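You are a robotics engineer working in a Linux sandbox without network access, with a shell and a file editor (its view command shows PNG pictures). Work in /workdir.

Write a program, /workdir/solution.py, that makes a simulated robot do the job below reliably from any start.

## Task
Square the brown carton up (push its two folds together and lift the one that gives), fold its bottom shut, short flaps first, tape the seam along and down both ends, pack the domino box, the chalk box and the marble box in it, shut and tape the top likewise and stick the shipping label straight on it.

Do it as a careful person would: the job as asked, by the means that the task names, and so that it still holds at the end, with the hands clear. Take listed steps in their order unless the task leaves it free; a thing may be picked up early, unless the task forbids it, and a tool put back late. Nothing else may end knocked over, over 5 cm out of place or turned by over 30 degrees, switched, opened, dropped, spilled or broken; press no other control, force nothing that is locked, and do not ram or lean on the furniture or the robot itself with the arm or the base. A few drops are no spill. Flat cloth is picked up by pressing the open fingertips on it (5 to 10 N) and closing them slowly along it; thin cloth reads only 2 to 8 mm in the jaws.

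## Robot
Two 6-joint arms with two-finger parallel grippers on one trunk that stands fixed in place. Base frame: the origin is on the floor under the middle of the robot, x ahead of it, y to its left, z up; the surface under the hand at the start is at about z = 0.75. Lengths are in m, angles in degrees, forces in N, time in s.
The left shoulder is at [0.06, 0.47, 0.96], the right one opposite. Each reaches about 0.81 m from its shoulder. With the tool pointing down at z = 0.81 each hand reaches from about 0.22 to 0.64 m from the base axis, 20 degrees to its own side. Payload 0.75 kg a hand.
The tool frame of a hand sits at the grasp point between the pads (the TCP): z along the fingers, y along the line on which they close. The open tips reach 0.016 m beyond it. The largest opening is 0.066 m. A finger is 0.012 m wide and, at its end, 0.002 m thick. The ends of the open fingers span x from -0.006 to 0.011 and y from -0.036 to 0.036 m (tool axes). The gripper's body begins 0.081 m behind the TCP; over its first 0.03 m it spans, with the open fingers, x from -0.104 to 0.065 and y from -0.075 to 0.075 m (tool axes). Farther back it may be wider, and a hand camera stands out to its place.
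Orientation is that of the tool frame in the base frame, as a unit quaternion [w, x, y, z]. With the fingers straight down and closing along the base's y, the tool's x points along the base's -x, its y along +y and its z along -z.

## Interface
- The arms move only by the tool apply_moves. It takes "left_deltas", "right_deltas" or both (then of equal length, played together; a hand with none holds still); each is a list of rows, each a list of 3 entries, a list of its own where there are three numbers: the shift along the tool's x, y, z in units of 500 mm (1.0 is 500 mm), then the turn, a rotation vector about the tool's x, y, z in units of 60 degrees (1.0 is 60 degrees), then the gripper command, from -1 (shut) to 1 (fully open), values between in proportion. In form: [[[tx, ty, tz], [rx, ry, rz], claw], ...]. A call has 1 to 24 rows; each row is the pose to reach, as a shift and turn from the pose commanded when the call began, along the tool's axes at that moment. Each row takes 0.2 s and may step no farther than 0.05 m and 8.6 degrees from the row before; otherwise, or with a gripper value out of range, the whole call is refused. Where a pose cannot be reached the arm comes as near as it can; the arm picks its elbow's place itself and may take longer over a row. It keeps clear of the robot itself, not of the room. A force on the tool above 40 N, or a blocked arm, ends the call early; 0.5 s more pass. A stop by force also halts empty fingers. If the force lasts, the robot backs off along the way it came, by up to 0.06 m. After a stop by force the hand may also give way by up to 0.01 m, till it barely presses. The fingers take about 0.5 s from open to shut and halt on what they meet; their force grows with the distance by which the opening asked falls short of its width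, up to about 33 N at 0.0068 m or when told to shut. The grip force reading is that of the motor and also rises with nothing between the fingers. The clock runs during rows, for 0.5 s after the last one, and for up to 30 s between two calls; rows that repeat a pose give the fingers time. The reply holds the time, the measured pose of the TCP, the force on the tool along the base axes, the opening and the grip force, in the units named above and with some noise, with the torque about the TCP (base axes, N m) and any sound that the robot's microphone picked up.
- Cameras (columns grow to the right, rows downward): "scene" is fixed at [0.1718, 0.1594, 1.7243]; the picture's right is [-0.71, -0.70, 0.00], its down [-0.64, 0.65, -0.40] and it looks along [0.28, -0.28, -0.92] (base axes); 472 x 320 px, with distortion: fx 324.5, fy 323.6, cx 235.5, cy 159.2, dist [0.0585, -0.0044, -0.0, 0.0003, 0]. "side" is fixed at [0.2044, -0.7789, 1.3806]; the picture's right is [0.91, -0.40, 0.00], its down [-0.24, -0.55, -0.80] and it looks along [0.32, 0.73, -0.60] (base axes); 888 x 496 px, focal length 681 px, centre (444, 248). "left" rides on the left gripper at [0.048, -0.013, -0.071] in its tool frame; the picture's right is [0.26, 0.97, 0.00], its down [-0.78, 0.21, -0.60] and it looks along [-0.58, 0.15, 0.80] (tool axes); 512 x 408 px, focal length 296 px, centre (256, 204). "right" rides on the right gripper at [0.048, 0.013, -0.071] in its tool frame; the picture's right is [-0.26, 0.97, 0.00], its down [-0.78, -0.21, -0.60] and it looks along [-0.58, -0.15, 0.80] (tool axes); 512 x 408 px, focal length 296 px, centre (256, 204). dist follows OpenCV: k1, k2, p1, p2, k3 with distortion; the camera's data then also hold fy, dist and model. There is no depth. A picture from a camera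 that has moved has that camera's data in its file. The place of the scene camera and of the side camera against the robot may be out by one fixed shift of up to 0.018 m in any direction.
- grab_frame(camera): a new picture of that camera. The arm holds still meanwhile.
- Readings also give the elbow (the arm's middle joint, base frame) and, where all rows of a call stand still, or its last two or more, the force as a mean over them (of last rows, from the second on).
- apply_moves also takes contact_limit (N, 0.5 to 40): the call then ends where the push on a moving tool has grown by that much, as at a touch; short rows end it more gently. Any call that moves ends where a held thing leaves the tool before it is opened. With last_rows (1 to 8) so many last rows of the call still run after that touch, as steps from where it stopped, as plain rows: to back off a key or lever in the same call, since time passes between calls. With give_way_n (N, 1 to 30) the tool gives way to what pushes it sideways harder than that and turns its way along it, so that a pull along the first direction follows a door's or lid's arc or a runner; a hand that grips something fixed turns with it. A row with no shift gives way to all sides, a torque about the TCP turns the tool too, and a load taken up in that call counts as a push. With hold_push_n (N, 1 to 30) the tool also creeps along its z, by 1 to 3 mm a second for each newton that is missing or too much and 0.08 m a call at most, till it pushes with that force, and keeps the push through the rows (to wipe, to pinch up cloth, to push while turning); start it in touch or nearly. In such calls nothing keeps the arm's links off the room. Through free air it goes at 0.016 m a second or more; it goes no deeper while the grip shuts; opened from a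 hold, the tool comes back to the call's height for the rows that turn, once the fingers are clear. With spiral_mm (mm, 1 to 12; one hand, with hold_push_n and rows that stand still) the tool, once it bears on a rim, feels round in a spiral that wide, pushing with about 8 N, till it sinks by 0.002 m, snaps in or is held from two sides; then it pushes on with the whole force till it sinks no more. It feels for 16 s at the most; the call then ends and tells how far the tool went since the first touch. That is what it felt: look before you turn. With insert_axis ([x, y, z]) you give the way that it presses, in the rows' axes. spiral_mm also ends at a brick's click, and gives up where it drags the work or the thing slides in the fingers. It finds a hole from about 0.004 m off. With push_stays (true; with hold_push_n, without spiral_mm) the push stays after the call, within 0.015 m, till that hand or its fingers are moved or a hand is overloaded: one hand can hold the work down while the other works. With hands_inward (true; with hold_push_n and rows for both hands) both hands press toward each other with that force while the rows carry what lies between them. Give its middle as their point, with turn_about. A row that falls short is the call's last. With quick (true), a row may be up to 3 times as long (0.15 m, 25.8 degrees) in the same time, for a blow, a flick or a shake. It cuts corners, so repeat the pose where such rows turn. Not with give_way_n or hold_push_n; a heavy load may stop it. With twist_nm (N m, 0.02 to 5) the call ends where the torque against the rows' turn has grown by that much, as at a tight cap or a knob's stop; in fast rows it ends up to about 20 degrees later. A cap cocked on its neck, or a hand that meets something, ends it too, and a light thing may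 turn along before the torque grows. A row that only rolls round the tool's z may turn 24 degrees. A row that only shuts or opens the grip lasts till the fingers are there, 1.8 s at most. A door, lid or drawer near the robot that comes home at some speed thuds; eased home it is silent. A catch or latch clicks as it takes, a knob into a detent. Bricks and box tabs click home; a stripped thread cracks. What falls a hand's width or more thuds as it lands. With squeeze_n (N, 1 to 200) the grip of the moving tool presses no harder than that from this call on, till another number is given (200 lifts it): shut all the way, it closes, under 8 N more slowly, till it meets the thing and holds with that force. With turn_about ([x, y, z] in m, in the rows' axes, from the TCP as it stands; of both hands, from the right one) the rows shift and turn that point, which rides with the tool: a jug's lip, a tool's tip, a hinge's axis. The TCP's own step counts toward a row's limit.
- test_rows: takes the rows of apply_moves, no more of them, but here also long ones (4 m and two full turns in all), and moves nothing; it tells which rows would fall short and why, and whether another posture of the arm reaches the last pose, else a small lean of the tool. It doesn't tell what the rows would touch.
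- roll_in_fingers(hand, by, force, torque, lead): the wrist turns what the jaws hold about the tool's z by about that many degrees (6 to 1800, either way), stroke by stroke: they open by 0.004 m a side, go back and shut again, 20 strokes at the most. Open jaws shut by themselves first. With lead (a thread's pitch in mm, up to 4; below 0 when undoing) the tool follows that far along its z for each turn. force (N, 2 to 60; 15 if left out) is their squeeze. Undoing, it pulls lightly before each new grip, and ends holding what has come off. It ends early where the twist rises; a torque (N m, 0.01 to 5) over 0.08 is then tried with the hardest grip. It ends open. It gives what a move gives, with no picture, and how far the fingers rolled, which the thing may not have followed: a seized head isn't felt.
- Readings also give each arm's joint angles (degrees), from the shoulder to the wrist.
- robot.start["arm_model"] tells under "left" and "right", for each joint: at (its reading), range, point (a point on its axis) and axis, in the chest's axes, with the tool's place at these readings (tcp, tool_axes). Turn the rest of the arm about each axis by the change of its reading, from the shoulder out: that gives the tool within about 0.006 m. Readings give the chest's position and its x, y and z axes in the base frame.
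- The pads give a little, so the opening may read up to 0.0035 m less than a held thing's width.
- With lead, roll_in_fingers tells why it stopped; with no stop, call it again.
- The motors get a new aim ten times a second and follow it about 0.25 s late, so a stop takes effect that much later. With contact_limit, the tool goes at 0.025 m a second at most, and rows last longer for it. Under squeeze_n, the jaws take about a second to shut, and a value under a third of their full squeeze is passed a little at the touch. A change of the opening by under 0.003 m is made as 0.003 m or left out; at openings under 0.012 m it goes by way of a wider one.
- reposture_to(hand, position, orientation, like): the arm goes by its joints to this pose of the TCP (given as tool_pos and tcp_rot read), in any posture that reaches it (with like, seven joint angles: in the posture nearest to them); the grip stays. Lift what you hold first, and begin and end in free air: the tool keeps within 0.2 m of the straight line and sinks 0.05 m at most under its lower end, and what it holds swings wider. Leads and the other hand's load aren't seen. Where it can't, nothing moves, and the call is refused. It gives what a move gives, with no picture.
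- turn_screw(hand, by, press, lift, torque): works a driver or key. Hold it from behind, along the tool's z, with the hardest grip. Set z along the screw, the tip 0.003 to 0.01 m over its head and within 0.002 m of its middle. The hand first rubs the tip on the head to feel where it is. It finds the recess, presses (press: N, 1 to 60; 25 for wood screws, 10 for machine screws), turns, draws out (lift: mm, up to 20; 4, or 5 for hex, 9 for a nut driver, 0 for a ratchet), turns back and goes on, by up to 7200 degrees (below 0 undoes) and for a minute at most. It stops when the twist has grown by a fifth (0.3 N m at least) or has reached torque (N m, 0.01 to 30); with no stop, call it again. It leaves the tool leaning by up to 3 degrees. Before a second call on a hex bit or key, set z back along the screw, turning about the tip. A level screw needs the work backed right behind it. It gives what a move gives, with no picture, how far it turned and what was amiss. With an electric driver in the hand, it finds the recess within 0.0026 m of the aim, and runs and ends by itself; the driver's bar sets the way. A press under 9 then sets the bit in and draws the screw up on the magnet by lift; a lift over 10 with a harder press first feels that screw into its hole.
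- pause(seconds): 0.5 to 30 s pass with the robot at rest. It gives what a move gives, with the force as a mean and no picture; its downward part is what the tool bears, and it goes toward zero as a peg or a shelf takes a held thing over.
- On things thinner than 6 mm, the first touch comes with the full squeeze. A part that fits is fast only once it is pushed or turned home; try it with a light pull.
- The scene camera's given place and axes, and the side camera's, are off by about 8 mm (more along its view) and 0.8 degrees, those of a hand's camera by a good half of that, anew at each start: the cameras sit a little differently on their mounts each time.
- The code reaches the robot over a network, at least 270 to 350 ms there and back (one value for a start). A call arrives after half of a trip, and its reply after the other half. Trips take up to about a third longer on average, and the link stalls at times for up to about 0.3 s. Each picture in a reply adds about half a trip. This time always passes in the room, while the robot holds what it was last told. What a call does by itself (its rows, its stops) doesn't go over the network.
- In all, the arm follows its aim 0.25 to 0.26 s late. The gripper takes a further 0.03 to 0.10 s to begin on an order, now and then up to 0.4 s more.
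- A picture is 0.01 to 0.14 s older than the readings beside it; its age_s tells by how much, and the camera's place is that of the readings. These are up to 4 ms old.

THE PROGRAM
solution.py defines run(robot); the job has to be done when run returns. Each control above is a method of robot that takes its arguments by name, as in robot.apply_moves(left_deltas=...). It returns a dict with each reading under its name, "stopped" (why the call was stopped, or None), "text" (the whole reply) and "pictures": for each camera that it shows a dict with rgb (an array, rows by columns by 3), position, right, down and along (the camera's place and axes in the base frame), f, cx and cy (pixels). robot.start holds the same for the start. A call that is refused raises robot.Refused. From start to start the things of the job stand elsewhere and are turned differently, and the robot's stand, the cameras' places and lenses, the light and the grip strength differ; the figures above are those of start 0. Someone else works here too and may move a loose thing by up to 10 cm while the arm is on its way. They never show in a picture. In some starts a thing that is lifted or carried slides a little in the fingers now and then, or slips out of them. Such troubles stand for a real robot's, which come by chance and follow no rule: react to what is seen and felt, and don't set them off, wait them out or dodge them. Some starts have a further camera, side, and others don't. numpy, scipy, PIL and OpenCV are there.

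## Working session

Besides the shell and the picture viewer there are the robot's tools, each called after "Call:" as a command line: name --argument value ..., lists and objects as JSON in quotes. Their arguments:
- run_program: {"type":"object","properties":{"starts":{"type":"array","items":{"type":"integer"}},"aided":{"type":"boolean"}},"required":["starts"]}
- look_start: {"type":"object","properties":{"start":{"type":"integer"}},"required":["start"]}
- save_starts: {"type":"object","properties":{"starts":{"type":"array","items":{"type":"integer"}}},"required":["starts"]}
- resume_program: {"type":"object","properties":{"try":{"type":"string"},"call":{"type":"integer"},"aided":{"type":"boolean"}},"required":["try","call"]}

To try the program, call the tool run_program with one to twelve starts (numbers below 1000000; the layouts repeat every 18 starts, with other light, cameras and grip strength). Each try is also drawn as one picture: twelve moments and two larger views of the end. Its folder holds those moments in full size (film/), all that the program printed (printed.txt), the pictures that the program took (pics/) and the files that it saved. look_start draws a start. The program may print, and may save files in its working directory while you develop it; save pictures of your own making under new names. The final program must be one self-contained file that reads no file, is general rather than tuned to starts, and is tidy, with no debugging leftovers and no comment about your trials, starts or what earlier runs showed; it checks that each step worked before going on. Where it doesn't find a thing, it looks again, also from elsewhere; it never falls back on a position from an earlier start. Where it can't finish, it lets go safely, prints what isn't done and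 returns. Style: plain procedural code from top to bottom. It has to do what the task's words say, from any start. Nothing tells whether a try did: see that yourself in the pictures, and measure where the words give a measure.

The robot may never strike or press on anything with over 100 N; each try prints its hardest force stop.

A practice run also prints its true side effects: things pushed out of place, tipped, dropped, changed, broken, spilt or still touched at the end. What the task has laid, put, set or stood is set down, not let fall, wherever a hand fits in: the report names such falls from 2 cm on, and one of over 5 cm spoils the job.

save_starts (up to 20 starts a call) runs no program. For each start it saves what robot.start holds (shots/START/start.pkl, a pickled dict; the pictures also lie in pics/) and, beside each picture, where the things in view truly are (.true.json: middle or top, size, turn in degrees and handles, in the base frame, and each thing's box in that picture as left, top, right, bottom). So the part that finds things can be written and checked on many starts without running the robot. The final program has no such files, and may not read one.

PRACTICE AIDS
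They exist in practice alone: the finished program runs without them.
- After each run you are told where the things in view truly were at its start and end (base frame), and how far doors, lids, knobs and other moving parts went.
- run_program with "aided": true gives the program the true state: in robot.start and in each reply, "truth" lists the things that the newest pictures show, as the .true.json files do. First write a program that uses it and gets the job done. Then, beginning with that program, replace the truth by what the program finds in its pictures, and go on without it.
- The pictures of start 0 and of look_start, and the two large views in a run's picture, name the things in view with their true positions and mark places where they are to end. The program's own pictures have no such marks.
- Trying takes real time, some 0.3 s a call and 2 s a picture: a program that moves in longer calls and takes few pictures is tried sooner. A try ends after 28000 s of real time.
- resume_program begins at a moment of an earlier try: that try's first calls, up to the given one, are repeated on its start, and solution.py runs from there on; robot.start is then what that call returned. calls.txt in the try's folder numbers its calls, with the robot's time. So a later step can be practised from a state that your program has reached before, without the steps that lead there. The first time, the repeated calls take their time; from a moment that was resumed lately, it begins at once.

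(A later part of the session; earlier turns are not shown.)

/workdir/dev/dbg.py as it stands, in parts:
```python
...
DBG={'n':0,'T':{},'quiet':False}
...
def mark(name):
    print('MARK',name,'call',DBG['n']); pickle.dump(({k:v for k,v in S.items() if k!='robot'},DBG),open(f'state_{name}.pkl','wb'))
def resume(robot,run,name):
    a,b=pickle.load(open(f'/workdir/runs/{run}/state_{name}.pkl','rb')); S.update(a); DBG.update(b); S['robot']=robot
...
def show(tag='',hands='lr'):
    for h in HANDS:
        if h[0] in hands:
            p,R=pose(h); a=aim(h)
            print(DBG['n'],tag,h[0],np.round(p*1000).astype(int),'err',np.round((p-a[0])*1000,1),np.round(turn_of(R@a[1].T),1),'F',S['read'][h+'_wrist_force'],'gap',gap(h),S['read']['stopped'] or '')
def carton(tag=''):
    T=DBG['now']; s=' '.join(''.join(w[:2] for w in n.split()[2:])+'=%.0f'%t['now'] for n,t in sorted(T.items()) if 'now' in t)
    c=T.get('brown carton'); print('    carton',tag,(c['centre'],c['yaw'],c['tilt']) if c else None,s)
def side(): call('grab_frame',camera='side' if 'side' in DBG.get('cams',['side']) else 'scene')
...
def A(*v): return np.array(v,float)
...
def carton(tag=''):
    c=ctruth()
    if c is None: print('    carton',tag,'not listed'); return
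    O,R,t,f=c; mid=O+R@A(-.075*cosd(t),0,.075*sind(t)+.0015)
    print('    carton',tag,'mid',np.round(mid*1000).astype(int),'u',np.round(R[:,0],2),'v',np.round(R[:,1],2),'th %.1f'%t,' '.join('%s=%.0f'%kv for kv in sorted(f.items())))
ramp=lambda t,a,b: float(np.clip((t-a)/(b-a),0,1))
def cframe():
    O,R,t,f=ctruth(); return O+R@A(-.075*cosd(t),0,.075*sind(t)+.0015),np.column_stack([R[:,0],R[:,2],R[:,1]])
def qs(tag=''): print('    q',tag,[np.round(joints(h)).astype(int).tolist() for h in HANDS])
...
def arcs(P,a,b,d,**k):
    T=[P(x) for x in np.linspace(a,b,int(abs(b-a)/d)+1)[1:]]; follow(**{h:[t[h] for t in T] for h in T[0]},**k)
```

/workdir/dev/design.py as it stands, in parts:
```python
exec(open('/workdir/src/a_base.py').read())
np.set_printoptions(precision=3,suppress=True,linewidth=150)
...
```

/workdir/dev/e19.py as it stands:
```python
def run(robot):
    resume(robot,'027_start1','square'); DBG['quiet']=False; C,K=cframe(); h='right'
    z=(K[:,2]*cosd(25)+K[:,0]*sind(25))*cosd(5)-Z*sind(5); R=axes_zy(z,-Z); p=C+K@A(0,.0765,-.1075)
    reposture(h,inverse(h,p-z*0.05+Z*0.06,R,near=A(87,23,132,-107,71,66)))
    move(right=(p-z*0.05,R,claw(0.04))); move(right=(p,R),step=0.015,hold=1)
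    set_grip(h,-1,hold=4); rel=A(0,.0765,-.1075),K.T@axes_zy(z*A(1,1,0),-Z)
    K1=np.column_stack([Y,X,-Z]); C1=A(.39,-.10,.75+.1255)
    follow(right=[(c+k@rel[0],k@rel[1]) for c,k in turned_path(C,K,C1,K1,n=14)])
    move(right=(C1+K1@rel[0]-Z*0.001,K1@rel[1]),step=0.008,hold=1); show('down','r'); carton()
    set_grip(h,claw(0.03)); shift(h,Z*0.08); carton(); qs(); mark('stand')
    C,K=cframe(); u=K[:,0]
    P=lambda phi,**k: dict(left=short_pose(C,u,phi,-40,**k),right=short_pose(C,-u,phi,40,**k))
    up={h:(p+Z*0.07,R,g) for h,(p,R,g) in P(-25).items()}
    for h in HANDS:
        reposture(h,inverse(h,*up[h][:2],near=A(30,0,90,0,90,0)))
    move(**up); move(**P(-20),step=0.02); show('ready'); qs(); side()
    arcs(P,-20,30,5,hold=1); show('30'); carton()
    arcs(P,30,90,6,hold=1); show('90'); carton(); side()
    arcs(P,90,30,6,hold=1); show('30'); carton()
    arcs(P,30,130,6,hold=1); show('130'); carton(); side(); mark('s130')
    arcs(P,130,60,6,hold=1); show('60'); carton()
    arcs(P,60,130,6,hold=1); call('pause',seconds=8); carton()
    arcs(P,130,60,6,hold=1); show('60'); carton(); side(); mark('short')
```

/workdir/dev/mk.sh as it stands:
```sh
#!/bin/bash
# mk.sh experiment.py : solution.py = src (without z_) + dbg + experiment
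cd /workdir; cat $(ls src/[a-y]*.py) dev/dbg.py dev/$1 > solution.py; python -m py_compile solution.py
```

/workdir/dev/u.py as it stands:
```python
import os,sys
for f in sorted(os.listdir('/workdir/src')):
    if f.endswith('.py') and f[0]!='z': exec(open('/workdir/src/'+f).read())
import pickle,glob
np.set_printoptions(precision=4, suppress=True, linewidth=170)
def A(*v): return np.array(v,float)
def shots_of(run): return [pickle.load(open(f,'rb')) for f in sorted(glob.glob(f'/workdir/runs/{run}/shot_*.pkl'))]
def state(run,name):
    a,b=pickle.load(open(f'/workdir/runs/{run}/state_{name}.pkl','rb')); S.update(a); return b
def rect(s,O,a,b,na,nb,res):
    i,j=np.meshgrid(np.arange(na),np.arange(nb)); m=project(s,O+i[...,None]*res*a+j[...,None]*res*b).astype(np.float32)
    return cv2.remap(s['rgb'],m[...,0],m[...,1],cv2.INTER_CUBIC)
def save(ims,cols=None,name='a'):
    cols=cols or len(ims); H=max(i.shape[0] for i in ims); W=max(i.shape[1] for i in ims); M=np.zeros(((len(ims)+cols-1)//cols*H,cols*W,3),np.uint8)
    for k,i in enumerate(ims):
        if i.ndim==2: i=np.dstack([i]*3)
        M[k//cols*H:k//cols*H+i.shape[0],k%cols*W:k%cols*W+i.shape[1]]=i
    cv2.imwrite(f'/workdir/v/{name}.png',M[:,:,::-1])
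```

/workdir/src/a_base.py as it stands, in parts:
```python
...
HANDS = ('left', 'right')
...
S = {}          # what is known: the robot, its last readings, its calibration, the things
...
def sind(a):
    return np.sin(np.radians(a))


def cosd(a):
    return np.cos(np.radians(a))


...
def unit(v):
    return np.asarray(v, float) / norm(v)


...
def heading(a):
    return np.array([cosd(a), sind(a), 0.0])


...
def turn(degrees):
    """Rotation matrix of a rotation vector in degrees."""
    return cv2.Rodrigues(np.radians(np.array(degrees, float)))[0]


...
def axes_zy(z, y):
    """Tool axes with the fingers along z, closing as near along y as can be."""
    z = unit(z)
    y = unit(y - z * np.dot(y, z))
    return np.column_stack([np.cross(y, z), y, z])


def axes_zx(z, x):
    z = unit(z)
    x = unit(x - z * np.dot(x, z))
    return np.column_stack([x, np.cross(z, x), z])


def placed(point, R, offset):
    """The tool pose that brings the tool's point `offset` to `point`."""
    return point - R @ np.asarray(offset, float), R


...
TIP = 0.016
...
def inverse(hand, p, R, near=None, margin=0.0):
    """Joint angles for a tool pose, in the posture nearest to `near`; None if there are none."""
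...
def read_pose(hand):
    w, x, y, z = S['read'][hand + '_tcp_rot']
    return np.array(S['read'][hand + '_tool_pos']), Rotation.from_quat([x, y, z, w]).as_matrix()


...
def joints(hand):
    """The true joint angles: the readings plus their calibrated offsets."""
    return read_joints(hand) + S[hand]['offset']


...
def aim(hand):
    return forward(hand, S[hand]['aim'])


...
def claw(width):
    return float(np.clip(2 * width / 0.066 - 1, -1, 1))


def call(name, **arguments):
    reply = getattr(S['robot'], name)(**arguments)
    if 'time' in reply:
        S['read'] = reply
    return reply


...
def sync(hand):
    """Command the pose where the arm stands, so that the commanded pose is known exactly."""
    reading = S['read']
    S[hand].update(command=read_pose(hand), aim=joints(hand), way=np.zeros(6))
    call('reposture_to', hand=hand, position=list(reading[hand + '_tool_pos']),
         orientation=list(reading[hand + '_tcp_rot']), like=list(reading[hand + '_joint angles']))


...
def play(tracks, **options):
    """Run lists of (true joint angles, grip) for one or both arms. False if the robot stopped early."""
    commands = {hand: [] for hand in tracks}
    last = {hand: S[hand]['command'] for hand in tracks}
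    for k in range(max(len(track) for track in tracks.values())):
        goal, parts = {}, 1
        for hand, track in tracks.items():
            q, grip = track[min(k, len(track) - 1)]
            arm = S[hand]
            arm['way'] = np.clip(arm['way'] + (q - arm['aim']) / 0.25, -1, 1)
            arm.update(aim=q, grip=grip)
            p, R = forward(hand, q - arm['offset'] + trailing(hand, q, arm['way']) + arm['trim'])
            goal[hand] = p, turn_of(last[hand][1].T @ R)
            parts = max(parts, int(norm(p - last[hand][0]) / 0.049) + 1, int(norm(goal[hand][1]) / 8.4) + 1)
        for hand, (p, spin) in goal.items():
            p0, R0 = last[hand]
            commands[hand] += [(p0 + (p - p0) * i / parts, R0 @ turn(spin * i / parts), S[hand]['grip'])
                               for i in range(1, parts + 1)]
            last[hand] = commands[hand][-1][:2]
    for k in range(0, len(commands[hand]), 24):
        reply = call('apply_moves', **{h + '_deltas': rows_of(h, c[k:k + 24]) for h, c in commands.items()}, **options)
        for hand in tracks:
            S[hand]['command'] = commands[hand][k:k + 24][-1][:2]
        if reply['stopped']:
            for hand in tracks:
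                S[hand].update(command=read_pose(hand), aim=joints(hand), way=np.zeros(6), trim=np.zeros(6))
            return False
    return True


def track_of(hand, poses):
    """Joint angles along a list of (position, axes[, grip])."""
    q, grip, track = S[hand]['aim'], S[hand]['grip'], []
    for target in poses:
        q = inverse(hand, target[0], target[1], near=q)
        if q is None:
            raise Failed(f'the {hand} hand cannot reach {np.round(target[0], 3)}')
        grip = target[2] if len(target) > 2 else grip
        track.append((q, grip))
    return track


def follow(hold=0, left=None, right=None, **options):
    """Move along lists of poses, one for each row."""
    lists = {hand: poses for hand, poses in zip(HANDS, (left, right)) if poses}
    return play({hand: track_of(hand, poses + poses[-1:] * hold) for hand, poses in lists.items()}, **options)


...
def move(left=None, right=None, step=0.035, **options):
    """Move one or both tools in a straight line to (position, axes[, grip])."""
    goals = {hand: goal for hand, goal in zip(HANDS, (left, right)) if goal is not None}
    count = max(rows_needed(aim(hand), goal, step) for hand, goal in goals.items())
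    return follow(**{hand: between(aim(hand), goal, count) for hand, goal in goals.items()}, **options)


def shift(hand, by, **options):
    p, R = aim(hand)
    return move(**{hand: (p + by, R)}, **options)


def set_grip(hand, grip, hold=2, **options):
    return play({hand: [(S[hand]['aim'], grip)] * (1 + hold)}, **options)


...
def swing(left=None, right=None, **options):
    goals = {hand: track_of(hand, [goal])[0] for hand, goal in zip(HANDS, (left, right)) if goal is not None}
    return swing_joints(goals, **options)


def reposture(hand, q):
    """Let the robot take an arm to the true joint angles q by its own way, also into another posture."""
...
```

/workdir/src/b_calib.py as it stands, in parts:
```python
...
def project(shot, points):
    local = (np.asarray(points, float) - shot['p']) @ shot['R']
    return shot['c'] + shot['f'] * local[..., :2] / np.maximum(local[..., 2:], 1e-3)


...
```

```bash
cd /workdir; head -30 runs/032_start1/printed.txt | cut -c1-200; python - <<'E'
import pickle
s=pickle.load(open('/workdir/shots/1/start.pkl','rb'))
print([ (j['range']) for j in s['arm_model']['left']['joints']] if 'joints' in s['arm_model']['left'] else s['arm_model']['left'])
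a,b=pickle.load(open('/workdir/runs/032_start1/state_s130.pkl','rb')); print(a['read']['text']); print(a['left']['offset'],a['right']['offset'], a['read'].keys())
E
```

```text
77 down r [ 468 -100  983] err [ 1.7 -0.   1.5] [ 0.3 -0.   0.2] F [2.0, -0.1, 6.6] gap 0.0024 
    carton  mid [390 -99 878] u [-0.    1.   -0.01] v [-0.   -0.01 -1.  ] th 88.8 babo=1 bat=0 fbo=0 ft=0 lbo=-0 lt=0 rbo=0 rt=-0
    carton  mid [ 390 -100  876] u [-0.01  1.    0.  ] v [ 0.  0. -1.] th 88.8 babo=1 bat=0 fbo=0 lbo=-0 lt=0 rbo=-0
    q  [[36, 7, 109, 56, 45, -89], [35, 30, 51, 20, 85, -54]]
MARK stand call 79
83 ready l [388  43 982] err [-0.1 -0.4  0. ] [0.2 0.1 0.1] F [1.4, -0.4, 3.2] gap 0.0 
83 ready r [ 391 -244  983] err [ 1.  -0.4  1.4] [-0.1 -0.3  0.4] F [0.8, -0.3, 3.1] gap 0.0 
    q  [[45, 22, 79, 24, 59, 167], [21, 2, 107, 32, 63, 137]]
85 30 l [393   6 981] err [ 4.6  5.7 -1.9] [ 0.3 -0.   0.2] F [-5.5, 12.1, -0.7] gap 0.0 
85 30 r [ 393 -205  983] err [ 3.7 -5.3  0.4] [-0.2 -0.3 -0.6] F [-4.9, -7.6, 0.6] gap 0.0 
    carton  mid [390 -95 876] u [-0.01  1.    0.  ] v [-0.  0. -1.] th 88.6 babo=1 fbo=0 ft=0 lbo=24 lt=0 rbo=24 rt=-0
   >> 86 ['left hand out of reach, approached as far as the arm can: row 2 (row 2: joint 6 at its end (1 is at the shoulder); short by 0.007 m and 2.0 degrees)']
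86 90 l [399  -2 978] err [10.1 29.8 37.7] [-9.4 -1.2  0.1] F [-6.4, 12.5, -0.8] gap 0.0 
86 90 r [ 393 -195  978] err [  3.7 -27.3  37.5] [ 7.2 -0.2 -0.6] F [-6.6, -9.6, -1.7] gap 0.0 
    carton  mid [393 -97 876] u [0.03 1.   0.  ] v [ 0.  0. -1.] th 89.1 babo=1 bat=0 fbo=0 lbo=30 lt=0 rbo=37 rt=-0
88 30 l [ 397   34 1027] err [ 8.9 34.1 44.2] [-10.7  -1.9  -0.1] F [7.5, -7.2, 1.2] gap 0.0 
88 30 r [ 392 -229 1017] err [  2.2 -29.5  34.4] [7.7 0.2 0.3] F [7.4, 2.4, 0.1] gap 0.0 
    carton  mid [392 -93 876] u [0.03 1.   0.  ] v [-0.  0. -1.] th 88.5 babo=1 bat=1 fbo=0 lbo=13 lt=0 rbo=17 rt=-0
   >> 89 ['left hand out of reach, approached as far as the arm can: row 13 (row 13: joint 6 at its end (1 is at the shoulder); short by 0.005 m and 1.0 degrees)']
89 130 l [398  -7 976] err [ 9.5 16.8 65.7] [-12.1  -1.9  -1.1] F [0.5, 2.6, 6.1] gap 0.0 
89 130 r [ 392 -189  966] err [  2.3 -13.5  56.2] [ 8.2 -0.4  0. ] F [-3.8, -4.9, 5.0] gap 0.0 
    carton  mid [392 -93 876] u [0.03 1.   0.  ] v [-0.  0. -1.] th 88.5 babo=1 bat=1 fbo=0 lbo=40 lt=0 rbo=47 rt=-0
MARK s130 call 90
   >> 91 ['left hand out of reach, approached as far as the arm can: row 2 (row 2: joint 6 at its end (1 is at the shoulder); short by 0.007 m and 1.0 degrees)']
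91 60 l [396 -12 948] err [  7.6  10.  -17.8] [-1.8 -0.2 -1.5] F [-5.5, 8.9, 3.4] gap 0.0 
91 60 r [ 393 -188  975] err [ 3.2 -9.9  8.6] [-0.6 -0.5 -0.3] F [-4.2, -5.8, -2.3] gap 0.0 
    carton  mid [393 -87 878] u [ 0.02  1.   -0.02] v [-0.   -0.02 -1.  ] th 88.7 babo=1 fbo=0 ft=1 lbo=75 lt=0 rbo=38 rt=-0
   >> 92 ['left hand out of reach, approached as far as the arm can: row 2 (row 2: joint 6 at its end (1 is at the shoulder); short by 0.007 m and 2.0 degrees)']
    carton  mid [394 -62 876] u [0.02 1.   0.  ] v [-0.  0. -1.] th 87.2 babo=1 bat=1 fbo=0 ft=1 lbo=115 lt=0 rbo=33
   >> 94 ['left hand out of reach, approached as far as the arm can: row 2 (row 2: joint 6 at its end (1 is at the shoulder); short by 0.007 m and 1.0 degrees)']
{'at': [18.8, -0.55, 0.0, 103.98, -0.01, 76.97, 18.64], 'range': [[-175.0, 175.0], [-104.0, 70.0], [0.0, 0.0], [2.0, 178.0], [-175.0, 175.0], [-105.0, 126.0], [-175.0, 175.0]], 'point': [[0.06, 0.47, -0.048], [0.06, 0.47, 0.0], [0.06, 0.47, 0.0], [0.1136, 0.4517, 0.3006], [0.2978, 0.389, 0.2541], [0.3898, 0.3577, 0.2309], [0.3892, 0.3579, 0.1262]], 'axis': [[0.0, 0.0, -1.0], [0.3223, 0.9466, 0.0], [0.0, 0.0, 0.0], [0.3223, 0.9466, 0.0], [-0.9208, 0.3135, 0.2322], [0.3224, 0.9466, 0.0002], [0.0065, -0.0025, 1.0]], 'slides': [False, False, False, False, False, False, False], 'tcp': [0.3886, 0.3582, 0.0312], 'tool_axes': [[-1.0, 0.0021, 0.0057], [0.0021, 1.0, 0.0024], [-0.0057, 0.0025, -1.0]]}
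time: 160.7
left_tool_pos: [0.3994, 0.0005, 0.9772]
left_tcp_rot: [0.193, 0.885, -0.41, 0.103]
left_wrist_force: [0.5, 2.6, 6.1]
left_torque: [0.1, 0.14, -0.06]
left_finger_gap: 0.0
left_grasp_force: 26.0
left_joint angles: [48.9, 32.3, 0.0, 62.3, 16.7, 65.9, 175.0]
left_elbow: [0.1981, 0.3112, 1.1819]
left hand out of reach, approached as far as the arm can: row 13 (row 13: joint 6 at its end (1 is at the shoulder); short by 0.005 m and 1.0 degrees)
right_tool_pos: [0.3921, -0.1841, 0.9766]
right_tcp_rot: [-0.205, 0.88, 0.416, 0.099]
right_wrist_force: [-3.8, -4.9, 5.0]
right_torque: [0.02, 0.14, 0.09]
right_finger_gap: 0.0
right_grasp_force: 23.6
right_joint angles: [30.8, 7.9, 0.0, 100.3, 25.8, 60.0, 149.5]
right_elbow: [0.1459, -0.419, 1.249]
left joints allow a turn about the tool's z of: [350.0, 0.0]
right joints allow a turn about the tool's z of: [20.0, -320.0]
chest position: [-0.0002, -0.0001, 0.96]
chest axes: [[1.0, 0.0, 0.0001], [0.0, 1.0, 0.0], [-0.0001, 0.0, 1.0]]
stops so far: 1, the hardest at 40 N
[ 0.57426082  0.53541335 -0.41080991  0.40607604 -0.98177622 -0.91288241] [ 1.02951855  0.97997598 -0.37550955 -4.46785106  0.56250393  2.98759527] dict_keys(['stopped', 'text', 'time', 'left_tool_pos', 'left_tcp_rot', 'left_wrist_force', 'left_torque', 'left_finger_gap', 'left_grasp_force', 'left_joint angles', 'left_elbow', 'left hand out of reach, approached as far as the arm can', 'right_tool_pos', 'right_tcp_rot', 'right_wrist_force', 'right_torque', 'right_finger_gap', 'right_grasp_force', 'right_joint angles', 'right_elbow', "left joints allow a turn about the tool's z of", "right joints allow a turn about the tool's z of", 'chest position', 'chest axes', 'stops so far', 'truth', 'pictures'])
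```

```bash
cd /workdir; python - <<'E'
s=open('src/a_base.py').read()
s=s.replace("""        if reply['stopped']:
            for hand in tracks:
                S[hand].update(command=read_pose(hand), aim=joints(hand), way=np.zeros(6), trim=np.zeros(6))
            return False
""","""        if reply['stopped'] or 'out of reach' in reply['text']:
            for hand in tracks:
                sync(hand)
            return False
""")
s=s.replace("""    S[hand].update(command=read_pose(hand), aim=joints(hand), way=np.zeros(6))
    call('reposture_to', hand=hand, position=list(reading[hand + '_tool_pos']),
         orientation=list(reading[hand + '_tcp_rot']), like=list(reading[hand + '_joint angles']))
""","""    S[hand].update(command=read_pose(hand), aim=joints(hand), way=np.zeros(6), trim=np.zeros(6))
    try:
        call('reposture_to', hand=hand, position=list(reading[hand + '_tool_pos']),
             orientation=list(reading[hand + '_tcp_rot']), like=list(reading[hand + '_joint angles']))
    except S['robot'].Refused:
        pass
""")
s=s.replace("""        q = inverse(hand, target[0], target[1], near=q)
        if q is None:
""","""        q, before = inverse(hand, target[0], target[1], near=q), q
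        if q is None or (track and np.abs(q - before).max() > 60):
""")
open('src/a_base.py','w').write(s)
s=open('dev/e19.py').read()
a=s.index("    resume("); b=s.index("    C,K=cframe(); u=K")
s=s[:a]+"    resume(robot,'032_start1','stand')\n"+s[b:].replace("phi,-40,","phi,Y1,").replace("phi,40,","phi,-40,").replace("Y1","40")
open('dev/e20.py','w').write(s)
E
dev/mk.sh e20.py
```

```text
(no output)
```

Call:
resume_program --try "032_start1" --call 79 --aided true

```text
start 1: the program ran to its end; ended at 181 s after 16 calls; force stops 0; side effects: none; picture: runs/033_start1/film.png
truly, at the start (base frame, m): domino box middle [0.273, 0.247, 0.773], turned -98.0 degrees; brown carton inside top [0.317, -0.008, 0.828], turned -90.0 degrees; chalk box middle [0.361, 0.214, 0.77], turned -91.0 degrees; marble box middle [0.375, 0.323, 0.778], turned -87.0 degrees; shipping label middle [0.487, 0.228, 0.831], turned -95.0 degrees; brown carton left wall middle [0.362, 0.027, 0.758], turned to 2.0 degrees (shut 90.0, open 0.0); brown carton front bottom flap middle [0.273, -0.009, 0.752], turned to 0.0 degrees (shut 90.0, open 0.0); brown carton left bottom flap middle [0.277, 0.027, 0.758], turned to 0.0 degrees (shut 90.0, open 0.0); brown carton back wall middle [0.363, -0.158, 0.761], turned to 178.0 degrees (shut 90.0, open 0.0); brown carton front top flap middle [0.451, -0.008, 0.752], turned to 0.0 degrees (shut 90.0, open 0.0); brown carton left top flap middle [0.447, 0.028, 0.758], turned to 0.0 degrees (shut 90.0, open 0.0); brown carton back bottom flap middle [0.274, -0.158, 0.761], turned to 0.0 degrees (shut 90.0, open 0.0); brown carton back top flap middle [0.452, -0.157, 0.761], turned to 0.0 degrees (shut 90.0, open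 0.0); black packing board middle [0.391, 0.272, 0.753], turned -95.0 degrees; brown carton right wall middle [0.363, -0.193, 0.754], turned to 2.0 degrees (shut 90.0, open 0.0); brown carton right bottom flap middle [0.278, -0.194, 0.754], turned to -0.0 degrees (shut 90.0, open 0.0)
truly, at the end (base frame, m): brown carton middle [0.314, -0.093, 0.876], turned -89.0 degrees; domino box middle [0.273, 0.247, 0.773], turned -98.0 degrees; brown carton inside top [0.391, -0.092, 0.921], turned -89.0 degrees; chalk box middle [0.361, 0.214, 0.77], turned -91.0 degrees; marble box middle [0.375, 0.323, 0.778], turned -87.0 degrees; shipping label middle [0.487, 0.228, 0.831], turned -95.0 degrees; brown carton left bottom flap middle [0.389, -0.017, 0.939], turned to 64.9 degrees (shut 90.0, open 0.0); brown carton right bottom flap middle [0.393, -0.17, 0.933], turned to 74.5 degrees (shut 90.0, open 0.0); brown carton right wall middle [0.392, -0.207, 0.876], turned to 87.8 degrees (shut 90.0, open 0.0); brown carton left wall middle [0.39, 0.017, 0.876], turned to 87.8 degrees (shut 90.0, open 0.0); brown carton back bottom flap middle [0.467, -0.097, 0.965], turned to 0.6 degrees (shut 90.0, open 0.0); brown carton front bottom flap middle [0.314, -0.093, 0.965], turned to 0.2 degrees (shut 90.0, open 0.0); brown carton back wall middle [0.468, -0.097, 0.876], turned to 92.2 degrees (shut 90.0, open 0.0); brown carton right top flap middle [0.392, -0.207, 0.792], turned to -0.0 degrees (shut 90.0, open 0.0); brown carton left top flap middle [0.39, 0.017, 0.792], turned to 0.0 degrees (shut 90.0, open 0.0); brown carton back top flap middle [0.467, -0.097, 0.788], turned to 0.1 degrees (shut 90.0, open 0.0)
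truly, parts that move: brown carton left wall turns from 90 (shut) to 0 (open) degrees: 2 at the start, 2 to 88.8 on the way, 87.8 at the end; brown carton front bottom flap turns from 90 (shut) to 0 (open) degrees: 0 at the start, 0 to 0.2 on the way, 0.2 at the end; brown carton left bottom flap turns from 90 (shut) to 0 (open) degrees: 0 at the start, 0 to 111 on the way, 64.9 at the end; brown carton back wall turns from 90 (shut) to 0 (open) degrees: 178 at the start, 45.1 to 178 on the way, 92.2 at the end; brown carton front top flap turns from 90 (shut) to 0 (open) degrees: 0 at the start, 0 to 0.3 on the way, 0.3 at the end; brown carton left top flap turns from 90 (shut) to 0 (open) degrees: 0 at the start, 0 to 0 on the way, 0 at the end; brown carton back bottom flap turns from 90 (shut) to 0 (open) degrees: 0 at the start, -1.8 to 0.6 on the way, 0.6 at the end; brown carton back top flap turns from 90 (shut) to 0 (open) degrees: 0 at the start, -0.4 to 0.1 on the way, 0.1 at the end
83 ready l [390  43 982] err [-0.1 -0.4  0.5] [ 0.   0.1 -0.2] F [1.9, -1.2, 2.9] gap 0.0 
83 ready r [ 394 -244  983] err [ 1.  -0.1  1.3] [-0.1 -0.2  0.2] F [0.9, -0.9, 3.0] gap 0.0 
    q  [[45, 23, 79, 24, 59, 86], [21, 3, 107, 32, 63, 57]]
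85 30 l [395   6 981] err [ 4.   5.2 -1.9] [ 0.6 -0.1  0.6] F [-7.1, 11.8, -1.1] gap 0.0 
85 30 r [ 396 -205  983] err [ 3.7 -5.1  0.2] [-0.4 -0.4 -0.3] F [-6.1, -8.2, -0.4] gap 0.0 
    carton  mid [391 -95 876] u [-0.01  1.    0.  ] v [-0.  0. -1.] th 88.3 babo=1 bat=0 fbo=0 lbo=24 lt=0 rbo=24 rt=-0
86 90 l [394 -29 943] err [2.9 2.6 2.6] [-0.  -0.3  0.3] F [-6.9, 11.6, 1.7] gap 0.0 
86 90 r [ 395 -169  943] err [ 3.4 -1.5  3.4] [ 0.5 -0.5 -0.1] F [-3.2, -3.8, 4.0] gap 0.0 
    carton  mid [390 -95 876] u [-0.01  1.    0.  ] v [ 0.  0. -1.] th 88.5 babo=1 bat=-0 fbo=0 lbo=84 lt=0 rbo=82 rt=-0
88 30 l [392   1 987] err [0.8 0.8 4.2] [-0.3 -0.1  0. ] F [8.4, -9.4, 2.1] gap 0.0 
88 30 r [ 394 -200  984] err [1.8 0.4 0.8] [-0.2  0.1  0.1] F [7.0, 4.5, -0.4] gap 0.0 
    carton  mid [389 -95 876] u [-0.  1.  0.] v [-0.  0. -1.] th 88.5 babo=1 bat=-0 fbo=0 lbo=43 lt=0 rbo=42 rt=-0
89 130 l [390 -27 925] err [-0.6 -3.6 14.6] [-1.4 -0.9 -0.3] F [9.4, -13.8, 4.1] gap 0.0 
89 130 r [ 393 -172  914] err [0.7 3.6 3.8] [ 0.4 -0.2  0.2] F [-0.2, 0.8, 6.5] gap 0.0 
    carton  mid [390 -95 876] u [-0.01  1.    0.  ] v [-0.  0. -1.] th 88.3 babo=1 bat=0 fbo=0 lbo=109 lt=0 rbo=121 rt=-0
MARK s130 call 90
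91 60 l [392 -22 971] err [ 0.6 -0.5  4.6] [-0.2 -0.3 -0. ] F [8.7, -10.7, 1.8] gap 0.0 
91 60 r [ 393 -177  966] err [ 0.6  0.3 -0.3] [-0.2  0.1  0.3] F [7.4, 4.6, -1.0] gap 0.0 
    carton  mid [390 -95 876] u [-0.01  1.    0.  ] v [ 0.  0. -1.] th 88.2 babo=1 bat=0 fbo=0 lbo=60 lt=0 rbo=65 rt=-0
    carton  mid [391 -95 876] u [-0.01  1.    0.  ] v [ 0.  0. -1.] th 87.8 babo=1 bat=0 fbo=0 lbo=110 lt=0 rbo=125 rt=-0
94 60 l [391 -21 970] err [0.  0.5 4.2] [-0.5 -0.5  0.2] F [8.6, -11.7, 2.0] gap 0.0 
94 60 r [ 392 -178  967] err [-0.2  0.2  1.1] [-0.3 -0.  -0.2] F [6.4, 3.9, 0.2] gap 0.0 
    carton  mid [391 -95 876] u [-0.01  1.    0.  ] v [ 0.  0. -1.] th 87.8 babo=1 bat=0 fbo=0 lbo=65 lt=0 rbo=74 rt=-0
MARK short call 95
```

```bash
cd /workdir
cat > dev/e21.py <<'E'
def long_pose(C,out,along,phi,pitch,skew=0,du=0,r=0.055,g=1.0):
    hinge=C+out*0.0765+Z*0.0505+along*du; d=Z*cosd(phi)-out*sind(phi); n=out*cosd(phi)+Z*sind(phi)
    z=turn(Z*skew)@(-out*cosd(pitch)-Z*sind(pitch)); R=axes_zx(z,Z)
    return (*placed(hinge+d*r+n*0.002,R,(-0.002,0,TIP)),g)
def run(robot):
    resume(robot,'033_start1','short'); DBG['quiet']=False
    move(left=(aim('left')[0]+Z*0.1+Y*0.1,aim('left')[1]),right=(aim('right')[0]+Z*0.1,aim('right')[1])); carton()
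    C,K=cframe(); h='right'; rel=A(0,-.0765,-.1075); R=axes_zy(-Z,X); p=C+K@rel
    swing(right=(p+Z*0.06,R,claw(0.04))); qs(); move(right=(p,R),step=0.015,hold=1); set_grip(h,-1,hold=4)
    C1=A(.40,-.09,C[2])
    follow(right=[(C+(C1-C)*f+turn(Z*70*f)@(p-C)+Z*0.012*min(1,5*f,5-5*f),turn(Z*70*f)@R) for f in np.linspace(0,1,16)],hold=1); show('yawed','r')
    set_grip(h,claw(0.03)); shift(h,Z*0.08); carton(); qs(); mark('yawed')
    C,K=cframe(); u=K[:,0]; w=K[:,1]*np.sign(K[1,1])
    P=lambda phi: dict(left=long_pose(C,w,u,phi,40,g=0),right=long_pose(C,-w,u,phi,45,g=0))
    up={h:(p+Z*0.07,R,g) for h,(p,R,g) in P(-25).items()}
    for h in HANDS: reposture(h,inverse(h,*up[h][:2],near=A(30,0,90,0,60,0)))
    move(**up); move(**P(-20),step=0.02); show('ready'); qs(); side()
    for a,b in((-20,10),(10,25),(25,45),(45,70),(70,92)):
        arcs(P,a,b,4,hold=1); show(b); carton()
    side(); mark('long')
E
dev/mk.sh e21.py
```

```text
(no output)
```

Call:
resume_program --try "033_start1" --call 95 --aided true

```text
start 1: the program ran to its end; ended at 219 s after 22 calls; force stops 0; side effects: parcel back bottom is still touched; picture: runs/034_start1/film.png
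truly, at the start (base frame, m): domino box middle [0.273, 0.247, 0.773], turned -98.0 degrees; brown carton inside top [0.317, -0.008, 0.828], turned -90.0 degrees; chalk box middle [0.361, 0.214, 0.77], turned -91.0 degrees; marble box middle [0.375, 0.323, 0.778], turned -87.0 degrees; shipping label middle [0.487, 0.228, 0.831], turned -95.0 degrees; brown carton left wall middle [0.362, 0.027, 0.758], turned to 2.0 degrees (shut 90.0, open 0.0); brown carton front bottom flap middle [0.273, -0.009, 0.752], turned to 0.0 degrees (shut 90.0, open 0.0); brown carton left bottom flap middle [0.277, 0.027, 0.758], turned to 0.0 degrees (shut 90.0, open 0.0); brown carton back wall middle [0.363, -0.158, 0.761], turned to 178.0 degrees (shut 90.0, open 0.0); brown carton front top flap middle [0.451, -0.008, 0.752], turned to 0.0 degrees (shut 90.0, open 0.0); brown carton left top flap middle [0.447, 0.028, 0.758], turned to 0.0 degrees (shut 90.0, open 0.0); brown carton back bottom flap middle [0.274, -0.158, 0.761], turned to 0.0 degrees (shut 90.0, open 0.0); brown carton back top flap middle [0.452, -0.157, 0.761], turned to 0.0 degrees (shut 90.0, open 0.0); black packing board middle [0.391, 0.272, 0.753], turned -95.0 degrees; brown carton right wall middle [0.363, -0.193, 0.754], turned to 2.0 degrees (shut 90.0, open 0.0); brown carton right bottom flap middle [0.278, -0.194, 0.754], turned to -0.0 degrees (shut 90.0, open 0.0)
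truly, at the end (base frame, m): brown carton middle [0.389, -0.104, 0.876], turned -27.0 degrees; domino box middle [0.273, 0.247, 0.773], turned -98.0 degrees; brown carton inside top [0.424, -0.035, 0.921], turned -27.0 degrees; chalk box middle [0.361, 0.214, 0.77], turned -91.0 degrees; marble box middle [0.375, 0.323, 0.778], turned -87.0 degrees; shipping label middle [0.487, 0.228, 0.831], turned -95.0 degrees; brown carton front bottom flap middle [0.39, -0.103, 0.965], turned to 1.5 degrees (shut 90.0, open 0.0); brown carton back bottom flap middle [0.458, 0.033, 0.965], turned to 1.6 degrees (shut 90.0, open 0.0); brown carton back wall middle [0.458, 0.034, 0.876], turned to 90.0 degrees (shut 90.0, open 0.0); brown carton right bottom flap middle [0.491, -0.069, 0.934], turned to 74.4 degrees (shut 90.0, open 0.0); brown carton right wall middle [0.524, -0.085, 0.876], turned to 90.0 degrees (shut 90.0, open 0.0); brown carton left bottom flap middle [0.355, 0.0, 0.939], turned to 64.9 degrees (shut 90.0, open 0.0); brown carton back top flap middle [0.458, 0.033, 0.788], turned to 1.1 degrees (shut 90.0, open 0.0); brown carton front top flap middle [0.39, -0.103, 0.788], turned to 0.8 degrees (shut 90.0, open 0.0); brown carton left wall middle [0.324, 0.015, 0.876], turned to 90.0 degrees (shut 90.0, open 0.0); brown carton right top flap middle [0.524, -0.085, 0.792], turned to -0.0 degrees (shut 90.0, open 0.0)
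truly, parts that move: brown carton left wall turns from 90 (shut) to 0 (open) degrees: 2 at the start, 2 to 90.4 on the way, 90 at the end; brown carton front bottom flap turns from 90 (shut) to 0 (open) degrees: 0 at the start, -0.3 to 7.7 on the way, 1.5 at the end; brown carton left bottom flap turns from 90 (shut) to 0 (open) degrees: 0 at the start, 0 to 111 on the way, 64.9 at the end; brown carton back wall turns from 90 (shut) to 0 (open) degrees: 178 at the start, 89.6 to 178 on the way, 90 at the end; brown carton front top flap turns from 90 (shut) to 0 (open) degrees: 0 at the start, 0 to 1 on the way, 0.8 at the end; brown carton left top flap turns from 90 (shut) to 0 (open) degrees: 0 at the start, 0 to 0 on the way, 0 at the end; brown carton back bottom flap turns from 90 (shut) to 0 (open) degrees: 0 at the start, 0 to 6 on the way, 1.6 at the end; brown carton back top flap turns from 90 (shut) to 0 (open) degrees: 0 at the start, -0.4 to 11.3 on the way, 1.1 at the end
0 lbo=65 lt=0 rbo=74 rt=-0
    q  [[44, 20, 63, 16, 81, 93], [56, 19, 68, 0, 94, 146]]
100 yawed r [ 375 -163  983] err [ 0.6 -0.8 -0.6] [-0.2 -0.  -0. ] F [-5.9, -6.2, -2.2] gap 0.0022 
    carton  mid [408 -88 876] u [-0.94  0.34  0.  ] v [-0. -0. -1.] th 87.5 babo=1 fbo=0 ft=1 lbo=65 lt=0 rbo=74 rt=-0
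    q  [[44, 20, 64, 16, 81, 93], [44, 16, 68, 0, 96, 64]]
MARK yawed call 102
106 ready l [446  13 989] err [ 1.1 -0.3 -0.5] [ 0.1 -0.1 -0.2] F [1.4, 0.0, 2.9] gap 0.033 
106 ready r [ 372 -190  994] err [ 1.  -1.2  3.1] [ 0.1 -0.2  0.1] F [0.7, -1.1, 3.4] gap 0.0333 
    q  [[36, 41, 55, 50, 75, 95], [29, -6, 121, 49, 38, 106]]
108 10 l [448  -2 988] err [12.6 11.7 -5.3] [ 1.1 -0.5  0.9] F [-5.2, 15.6, -0.5] gap 0.033 
108 10 r [ 383 -169  993] err [ 2.3 -6.7 -1.4] [-0.8 -0.2 -0. ] F [-8.6, -15.2, 0.3] gap 0.0333 
    carton  mid [414 -83 878] u [-0.94  0.34  0.  ] v [-0.01 -0.02 -1.  ] th 90.1 babo=6 bat=2 fbo=7 ft=1 lbo=65 rbo=74 rt=-0
109 25 l [461   2 982] err [30.9 28.6 -7. ] [ 2.  -1.6  2.5] F [-2.7, 26.2, 0.1] gap 0.0328 
109 25 r [ 391 -164  986] err [  5.8 -15.   -4.1] [-1.5 -0.4 -0.2] F [-13.9, -28.8, 3.1] gap 0.0333 
    carton  mid [416 -76 877] u [-0.94  0.34 -0.  ] v [-0.01 -0.02 -1.  ] th 90.3 babo=6 bat=8 fbo=7 ft=1 lbo=65 rbo=74 rt=-0
110 45 l [488  13 970] err [63.6 54.9 -9.1] [ 2.2 -1.7  6.4] F [1.9, 32.8, -0.1] gap 0.0325 
110 45 r [ 398 -150  977] err [  7.  -15.2  -2.5] [-0.9  0.  -1.2] F [-14.8, -28.6, 5.3] gap 0.0333 
    carton  mid [421 -63 879] u [-0.93  0.37 -0.  ] v [-0.02 -0.06 -1.  ] th 90.4 babo=6 bat=11 fbo=8 ft=1 lbo=65 rbo=74 rt=-0
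   >> 111 ['stopped in row 3 (left hand): the arm was blocked (hand on something outside); the commanded pose is now the measured one']
113 70 l [497  19 956] err [ 1.3  2.1 -7.2] [ 0.8  0.3 -0.1] F [-1.6, 2.6, 1.5] gap 0.033 
113 70 r [ 400 -149  972] err [-0.3 -0.1 -0.5] [0. 0. 0.] F [-1.4, -1.8, 2.0] gap 0.0333 
    carton  mid [421 -62 885] u [-0.93  0.37 -0.  ] v [-0.05 -0.13 -0.99] th 90.3 babo=3 bat=3 fbo=3 ft=1 lbo=65 rbo=74 rt=-0
   >> 114 ['stopped in row 5 (left hand): the arm was blocked (hand on something outside); the commanded pose is now the measured one']
116 92 l [513  28 933] err [-0.1  1.1 -7.8] [ 0.6  0.6 -0.2] F [-6.1, 3.9, 0.7] gap 0.033 
116 92 r [ 403 -138  946] err [-0.2 -0.2 -0.7] [-0.1 -0.1 -0. ] F [-0.4, -0.1, 2.2] gap 0.0333 
    carton  mid [424 -35 876] u [-0.89  0.45 -0.  ] v [ 0. -0. -1.] th 90.0 babo=2 bat=1 fbo=2 ft=1 lbo=65 rbo=74 rt=-0
MARK long call 117
```

```bash
cd /workdir
cat >> dev/dbg.py <<'E'
def seam():
    C,K=cframe(); t=K[:,0]*np.sign(K[:,0]@heading(160)); t=unit(t*A(1,1,0)); return C,t,np.cross(t,Z)
def on_flap(hinge,out,phi,r,off):
    return hinge+(Z*cosd(phi)-out*sind(phi))*r+(out*cosd(phi)+Z*sind(phi))*off
def goto(h,P,near=None):
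    q=inverse(h,P[0],P[1],near=A(30,0,90,0,60,0) if near is None else near,margin=5); reposture(h,q); move(**{h:P})
def raised(P,d): return (P[0]+d,*P[1:])
E
cat > dev/e22.py <<'E'
def run(robot):
    resume(robot,'031_start1','stand'); DBG['quiet']=False; C,t,w=seam()
    RR=axes_zx(w*sind(40)-Z*cosd(40),t); s=-np.sign(RR[2,1])
    def right(phi,g=0.066):
        return (*placed(on_flap(C-t*0.112+Z*0.047,-t,phi,0.055,0.002+0.009*max(0,cosd(phi)))+w*0.060,RR,(0.0025,s*(g/2+0.001),TIP)),claw(g))
    RL=axes_zx(-t*cosd(42)-Z*sind(42),Z)
    def left(phi):
        return (*placed(on_flap(C+t*0.112+Z*0.047,t,phi,0.055-0.011*ramp(phi,30,90),0.002)-w*0.005,RL,(-0.002,0,TIP)),-1.0)
    goto('right',raised(right(-20),Z*0.04-t*0.01)); goto('left',raised(left(-15),Z*0.05+t*0.02))
    P=lambda phi: dict(left=left(phi),right=right(phi))
    move(**P(-15),step=0.02); show('ready'); qs(); side()
    arcs(P,-15,50,5,hold=1); show('50'); carton()
    arcs(P,50,97,5,hold=1); show('97'); carton(); side()
    follow(right=[right(97,g) for g in np.linspace(0.066,0.014,9)],hold=2); show('closed'); carton(); side(); mark('trapped')
    shift('left',-RL[:,2]*0.08+Z*0.02); carton()
    RA=axes_zx(turn(-Z*40)@(-t*cosd(42)-Z*sind(42)),Z); sa=-np.sign(RA[:,1]@w)
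    def flapA(phi,r=0.06): return (*placed(on_flap(C+w*0.0765+Z*0.0505,w,phi,r,0.002)+t*0.075,RA,(-0.002,sa*0.035,TIP)),1.0)
    move(left=raised(flapA(25),Z*0.06+t*0.05)); move(left=raised(flapA(25),Z*0.02+w*0.01)); move(left=flapA(40),step=0.008,hold=1); show('takeover'); carton(); qs(); side()
    p,R=aim('right'); move(right=(p-R[:,2]*0.09,R,claw(0.02)),step=0.015); carton()
    arcs(lambda phi: dict(left=flapA(phi)),40,92,5,hold=1); show('A'); carton(); side(); mark('A')
    RB=axes_zx(w*cosd(45)-Z*sind(45),Z)
    def flapB(phi): return (*placed(on_flap(C-w*0.0765+Z*0.0505,-w,phi,0.055,0.002)-t*0.04,RB,(-0.002,0,TIP)),claw(0.03))
    swing(right=raised(flapB(-20),Z*0.07)); move(right=flapB(-15),step=0.02)
    arcs(lambda phi: dict(right=flapB(phi)),-15,93,5,hold=1); show('B'); carton(); side()
    shift('left',-w*0.04,step=0.005,hold=1); shift('left',-Z*0.003,hold=1); show('over'); carton()
    shift('right',Z*0.1-w*0.08); carton(); side(); qs(); mark('shut')
E
dev/mk.sh e22.py
```

```text
(no output)
```

Call:
resume_program --try "031_start1" --call 86 --aided true

```text
start 1: the program crashed; ended at 143 s after 0 calls; force stops 0; side effects: none; picture: runs/035_start1/film.png
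truly, at the start (base frame, m): domino box middle [0.273, 0.247, 0.773], turned -98.0 degrees; brown carton inside top [0.317, -0.008, 0.828], turned -90.0 degrees; chalk box middle [0.361, 0.214, 0.77], turned -91.0 degrees; marble box middle [0.375, 0.323, 0.778], turned -87.0 degrees; shipping label middle [0.487, 0.228, 0.831], turned -95.0 degrees; brown carton left wall middle [0.362, 0.027, 0.758], turned to 2.0 degrees (shut 90.0, open 0.0); brown carton front bottom flap middle [0.273, -0.009, 0.752], turned to 0.0 degrees (shut 90.0, open 0.0); brown carton left bottom flap middle [0.277, 0.027, 0.758], turned to 0.0 degrees (shut 90.0, open 0.0); brown carton back wall middle [0.363, -0.158, 0.761], turned to 178.0 degrees (shut 90.0, open 0.0); brown carton front top flap middle [0.451, -0.008, 0.752], turned to 0.0 degrees (shut 90.0, open 0.0); brown carton left top flap middle [0.447, 0.028, 0.758], turned to 0.0 degrees (shut 90.0, open 0.0); brown carton back bottom flap middle [0.274, -0.158, 0.761], turned to 0.0 degrees (shut 90.0, open 0.0); brown carton back top flap middle [0.452, -0.157, 0.761], turned to 0.0 degrees (shut 90.0, open 0.0); black packing board middle [0.391, 0.272, 0.753], turned -95.0 degrees; brown carton right wall middle [0.363, -0.193, 0.754], turned to 2.0 degrees (shut 90.0, open 0.0); brown carton right bottom flap middle [0.278, -0.194, 0.754], turned to -0.0 degrees (shut 90.0, open 0.0)
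truly, at the end (base frame, m): brown carton middle [0.422, -0.016, 0.876], turned 164.0 degrees; domino box middle [0.273, 0.247, 0.773], turned -98.0 degrees; brown carton inside top [0.401, -0.09, 0.921], turned 164.0 degrees; chalk box middle [0.361, 0.214, 0.77], turned -91.0 degrees; marble box middle [0.375, 0.323, 0.778], turned -87.0 degrees; shipping label middle [0.487, 0.228, 0.831], turned -95.0 degrees; brown carton back bottom flap middle [0.376, -0.164, 0.965], turned to -1.4 degrees (shut 90.0, open 0.0); brown carton front bottom flap middle [0.422, -0.017, 0.965], turned to 0.2 degrees (shut 90.0, open 0.0); brown carton right bottom flap middle [0.292, -0.058, 0.961], turned to 0.0 degrees (shut 90.0, open 0.0); brown carton left bottom flap middle [0.506, -0.122, 0.961], turned to -0.0 degrees (shut 90.0, open 0.0); brown carton back wall middle [0.376, -0.163, 0.876], turned to 91.2 degrees (shut 90.0, open 0.0); brown carton right wall middle [0.292, -0.058, 0.876], turned to 88.8 degrees (shut 90.0, open 0.0); brown carton left wall middle [0.506, -0.122, 0.876], turned to 88.8 degrees (shut 90.0, open 0.0); brown carton front top flap middle [0.422, -0.017, 0.788], turned to 0.6 degrees (shut 90.0, open 0.0); brown carton right top flap middle [0.292, -0.058, 0.792], turned to -0.0 degrees (shut 90.0, open 0.0); label feeder middle [0.513, 0.226, 0.793], turned -95.0 degrees
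truly, parts that move: brown carton left wall turns from 90 (shut) to 0 (open) degrees: 2 at the start, 2 to 88.8 on the way, 88.8 at the end; brown carton front bottom flap turns from 90 (shut) to 0 (open) degrees: 0 at the start, 0 to 0.2 on the way, 0.2 at the end; brown carton left bottom flap turns from 90 (shut) to 0 (open) degrees: 0 at the start, 0 to 0 on the way, -0 at the end; brown carton back wall turns from 90 (shut) to 0 (open) degrees: 178 at the start, 45.1 to 178 on the way, 91.2 at the end; brown carton front top flap turns from 90 (shut) to 0 (open) degrees: 0 at the start, 0 to 0.6 on the way, 0.6 at the end; brown carton left top flap turns from 90 (shut) to 0 (open) degrees: 0 at the start, 0 to 0 on the way, 0 at the end; brown carton back bottom flap turns from 90 (shut) to 0 (open) degrees: 0 at the start, -2.2 to 0.6 on the way, -1.4 at the end; brown carton back top flap turns from 90 (shut) to 0 (open) degrees: 0 at the start, 0 to 0.4 on the way, 0.4 at the end
Traceback (most recent call last):
  File "solution.py", line 536, in run
    goto('right',raised(right(-20),Z*0.04-t*0.01)); goto('left',raised(left(-15),Z*0.05+t*0.02))
    ~~~~^^^^^^^^^^^^^^^^^^^^^^^^^^^^^^^^^^^^^^^^^^
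  File "solution.py", line 526, in goto
    q=inverse(h,P[0],P[1],near=A(30,0,90,0,60,0) if near is None else near,margin=5); reposture(h,q); move(**{h:P})
                                                                                      ~~~~~~~~~^^^^^
  File "solution.py", line 286, in reposture
    told = q - arm['offset'] + trailing(hand, q, np.zeros(6))
           ~~^~~~~~~~~~~~~~~
TypeError: unsupported operand type(s) for -: 'NoneType' and 'float'
```

```bash
cd /workdir; cat > /tmp/p3.py <<'E'
exec(open('/workdir/dev/u.py').read())
ims=[]
for k in (1,7,0):
    state(f'009_start{k}','cal'); P=S['spots']; Q=P[(P[:,2]>0.78)&(P[:,0]>0.55)&(P[:,1]<0.12)]
    best=None
    rng=np.random.default_rng(0)
    for i in range(500):
        a,b,c=Q[rng.choice(len(Q),3,replace=False)]; n=unit(np.cross(b-a,c-a)); m=np.abs((Q-a)@n)<0.003
        if best is None or m.sum()>best.sum(): best=m
    G=Q[best]; n=np.linalg.svd(G-G.mean(0))[2][2]; n*=np.sign(n[2]); c=G.mean(0)
    print(k,len(P),len(Q),best.sum(),n,'lean',np.degrees(np.arcsin(n[2])),'x at table',c[0]+(c[2]-0.75)*n[2]/n[0],G.min(0),G.max(0))
    # mosaic top view at z=.75
    acc=[]
    for s in S['survey']:
        i,j=np.meshgrid(np.arange(650),np.arange(400)); W=A(0.9,0.6,0.75)-i[...,None]*0.002*Y-j[...,None]*0.002*X
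        m=project(s,W).astype(np.float32); im=cv2.remap(s['rgb'],m[...,0],m[...,1],cv2.INTER_LINEAR).astype(np.float32)
        ok=(m[...,0]>0)&(m[...,0]<511)&(m[...,1]>0)&(m[...,1]<407)&(((W-s['p'])@s['R'][:,2])>0.02)&(im.max(-1)>70)
        im[~ok]=np.nan; acc.append(im)
    import warnings; warnings.simplefilter('ignore')
    ims.append(np.nan_to_num(np.nanmedian(acc,0)).astype(np.uint8))
save(ims,2)
E
python /tmp/p3.py
```

```text
1 110 19 14 [-0.872   0.0156  0.4893] lean 29.29312889824063 x at table 0.5903856469538417 [ 0.6314 -0.2473  0.8224] [ 0.6614 -0.1231  0.8762]
7 145 5 5 [-0.8372 -0.0145  0.5467] lean 33.13981282540824 x at table 0.6740350792131766 [ 0.6938 -0.2674  0.7831] [ 0.7286 -0.0862  0.835 ]
0 129 14 12 [-0.8397 -0.0547  0.5403] lean 32.70560948146419 x at table 0.6453558821484324 [ 0.6712 -0.3979  0.782 ] [ 0.7214 -0.1336  0.8784]<string>:29: RuntimeWarning: invalid value encountered in divide
```

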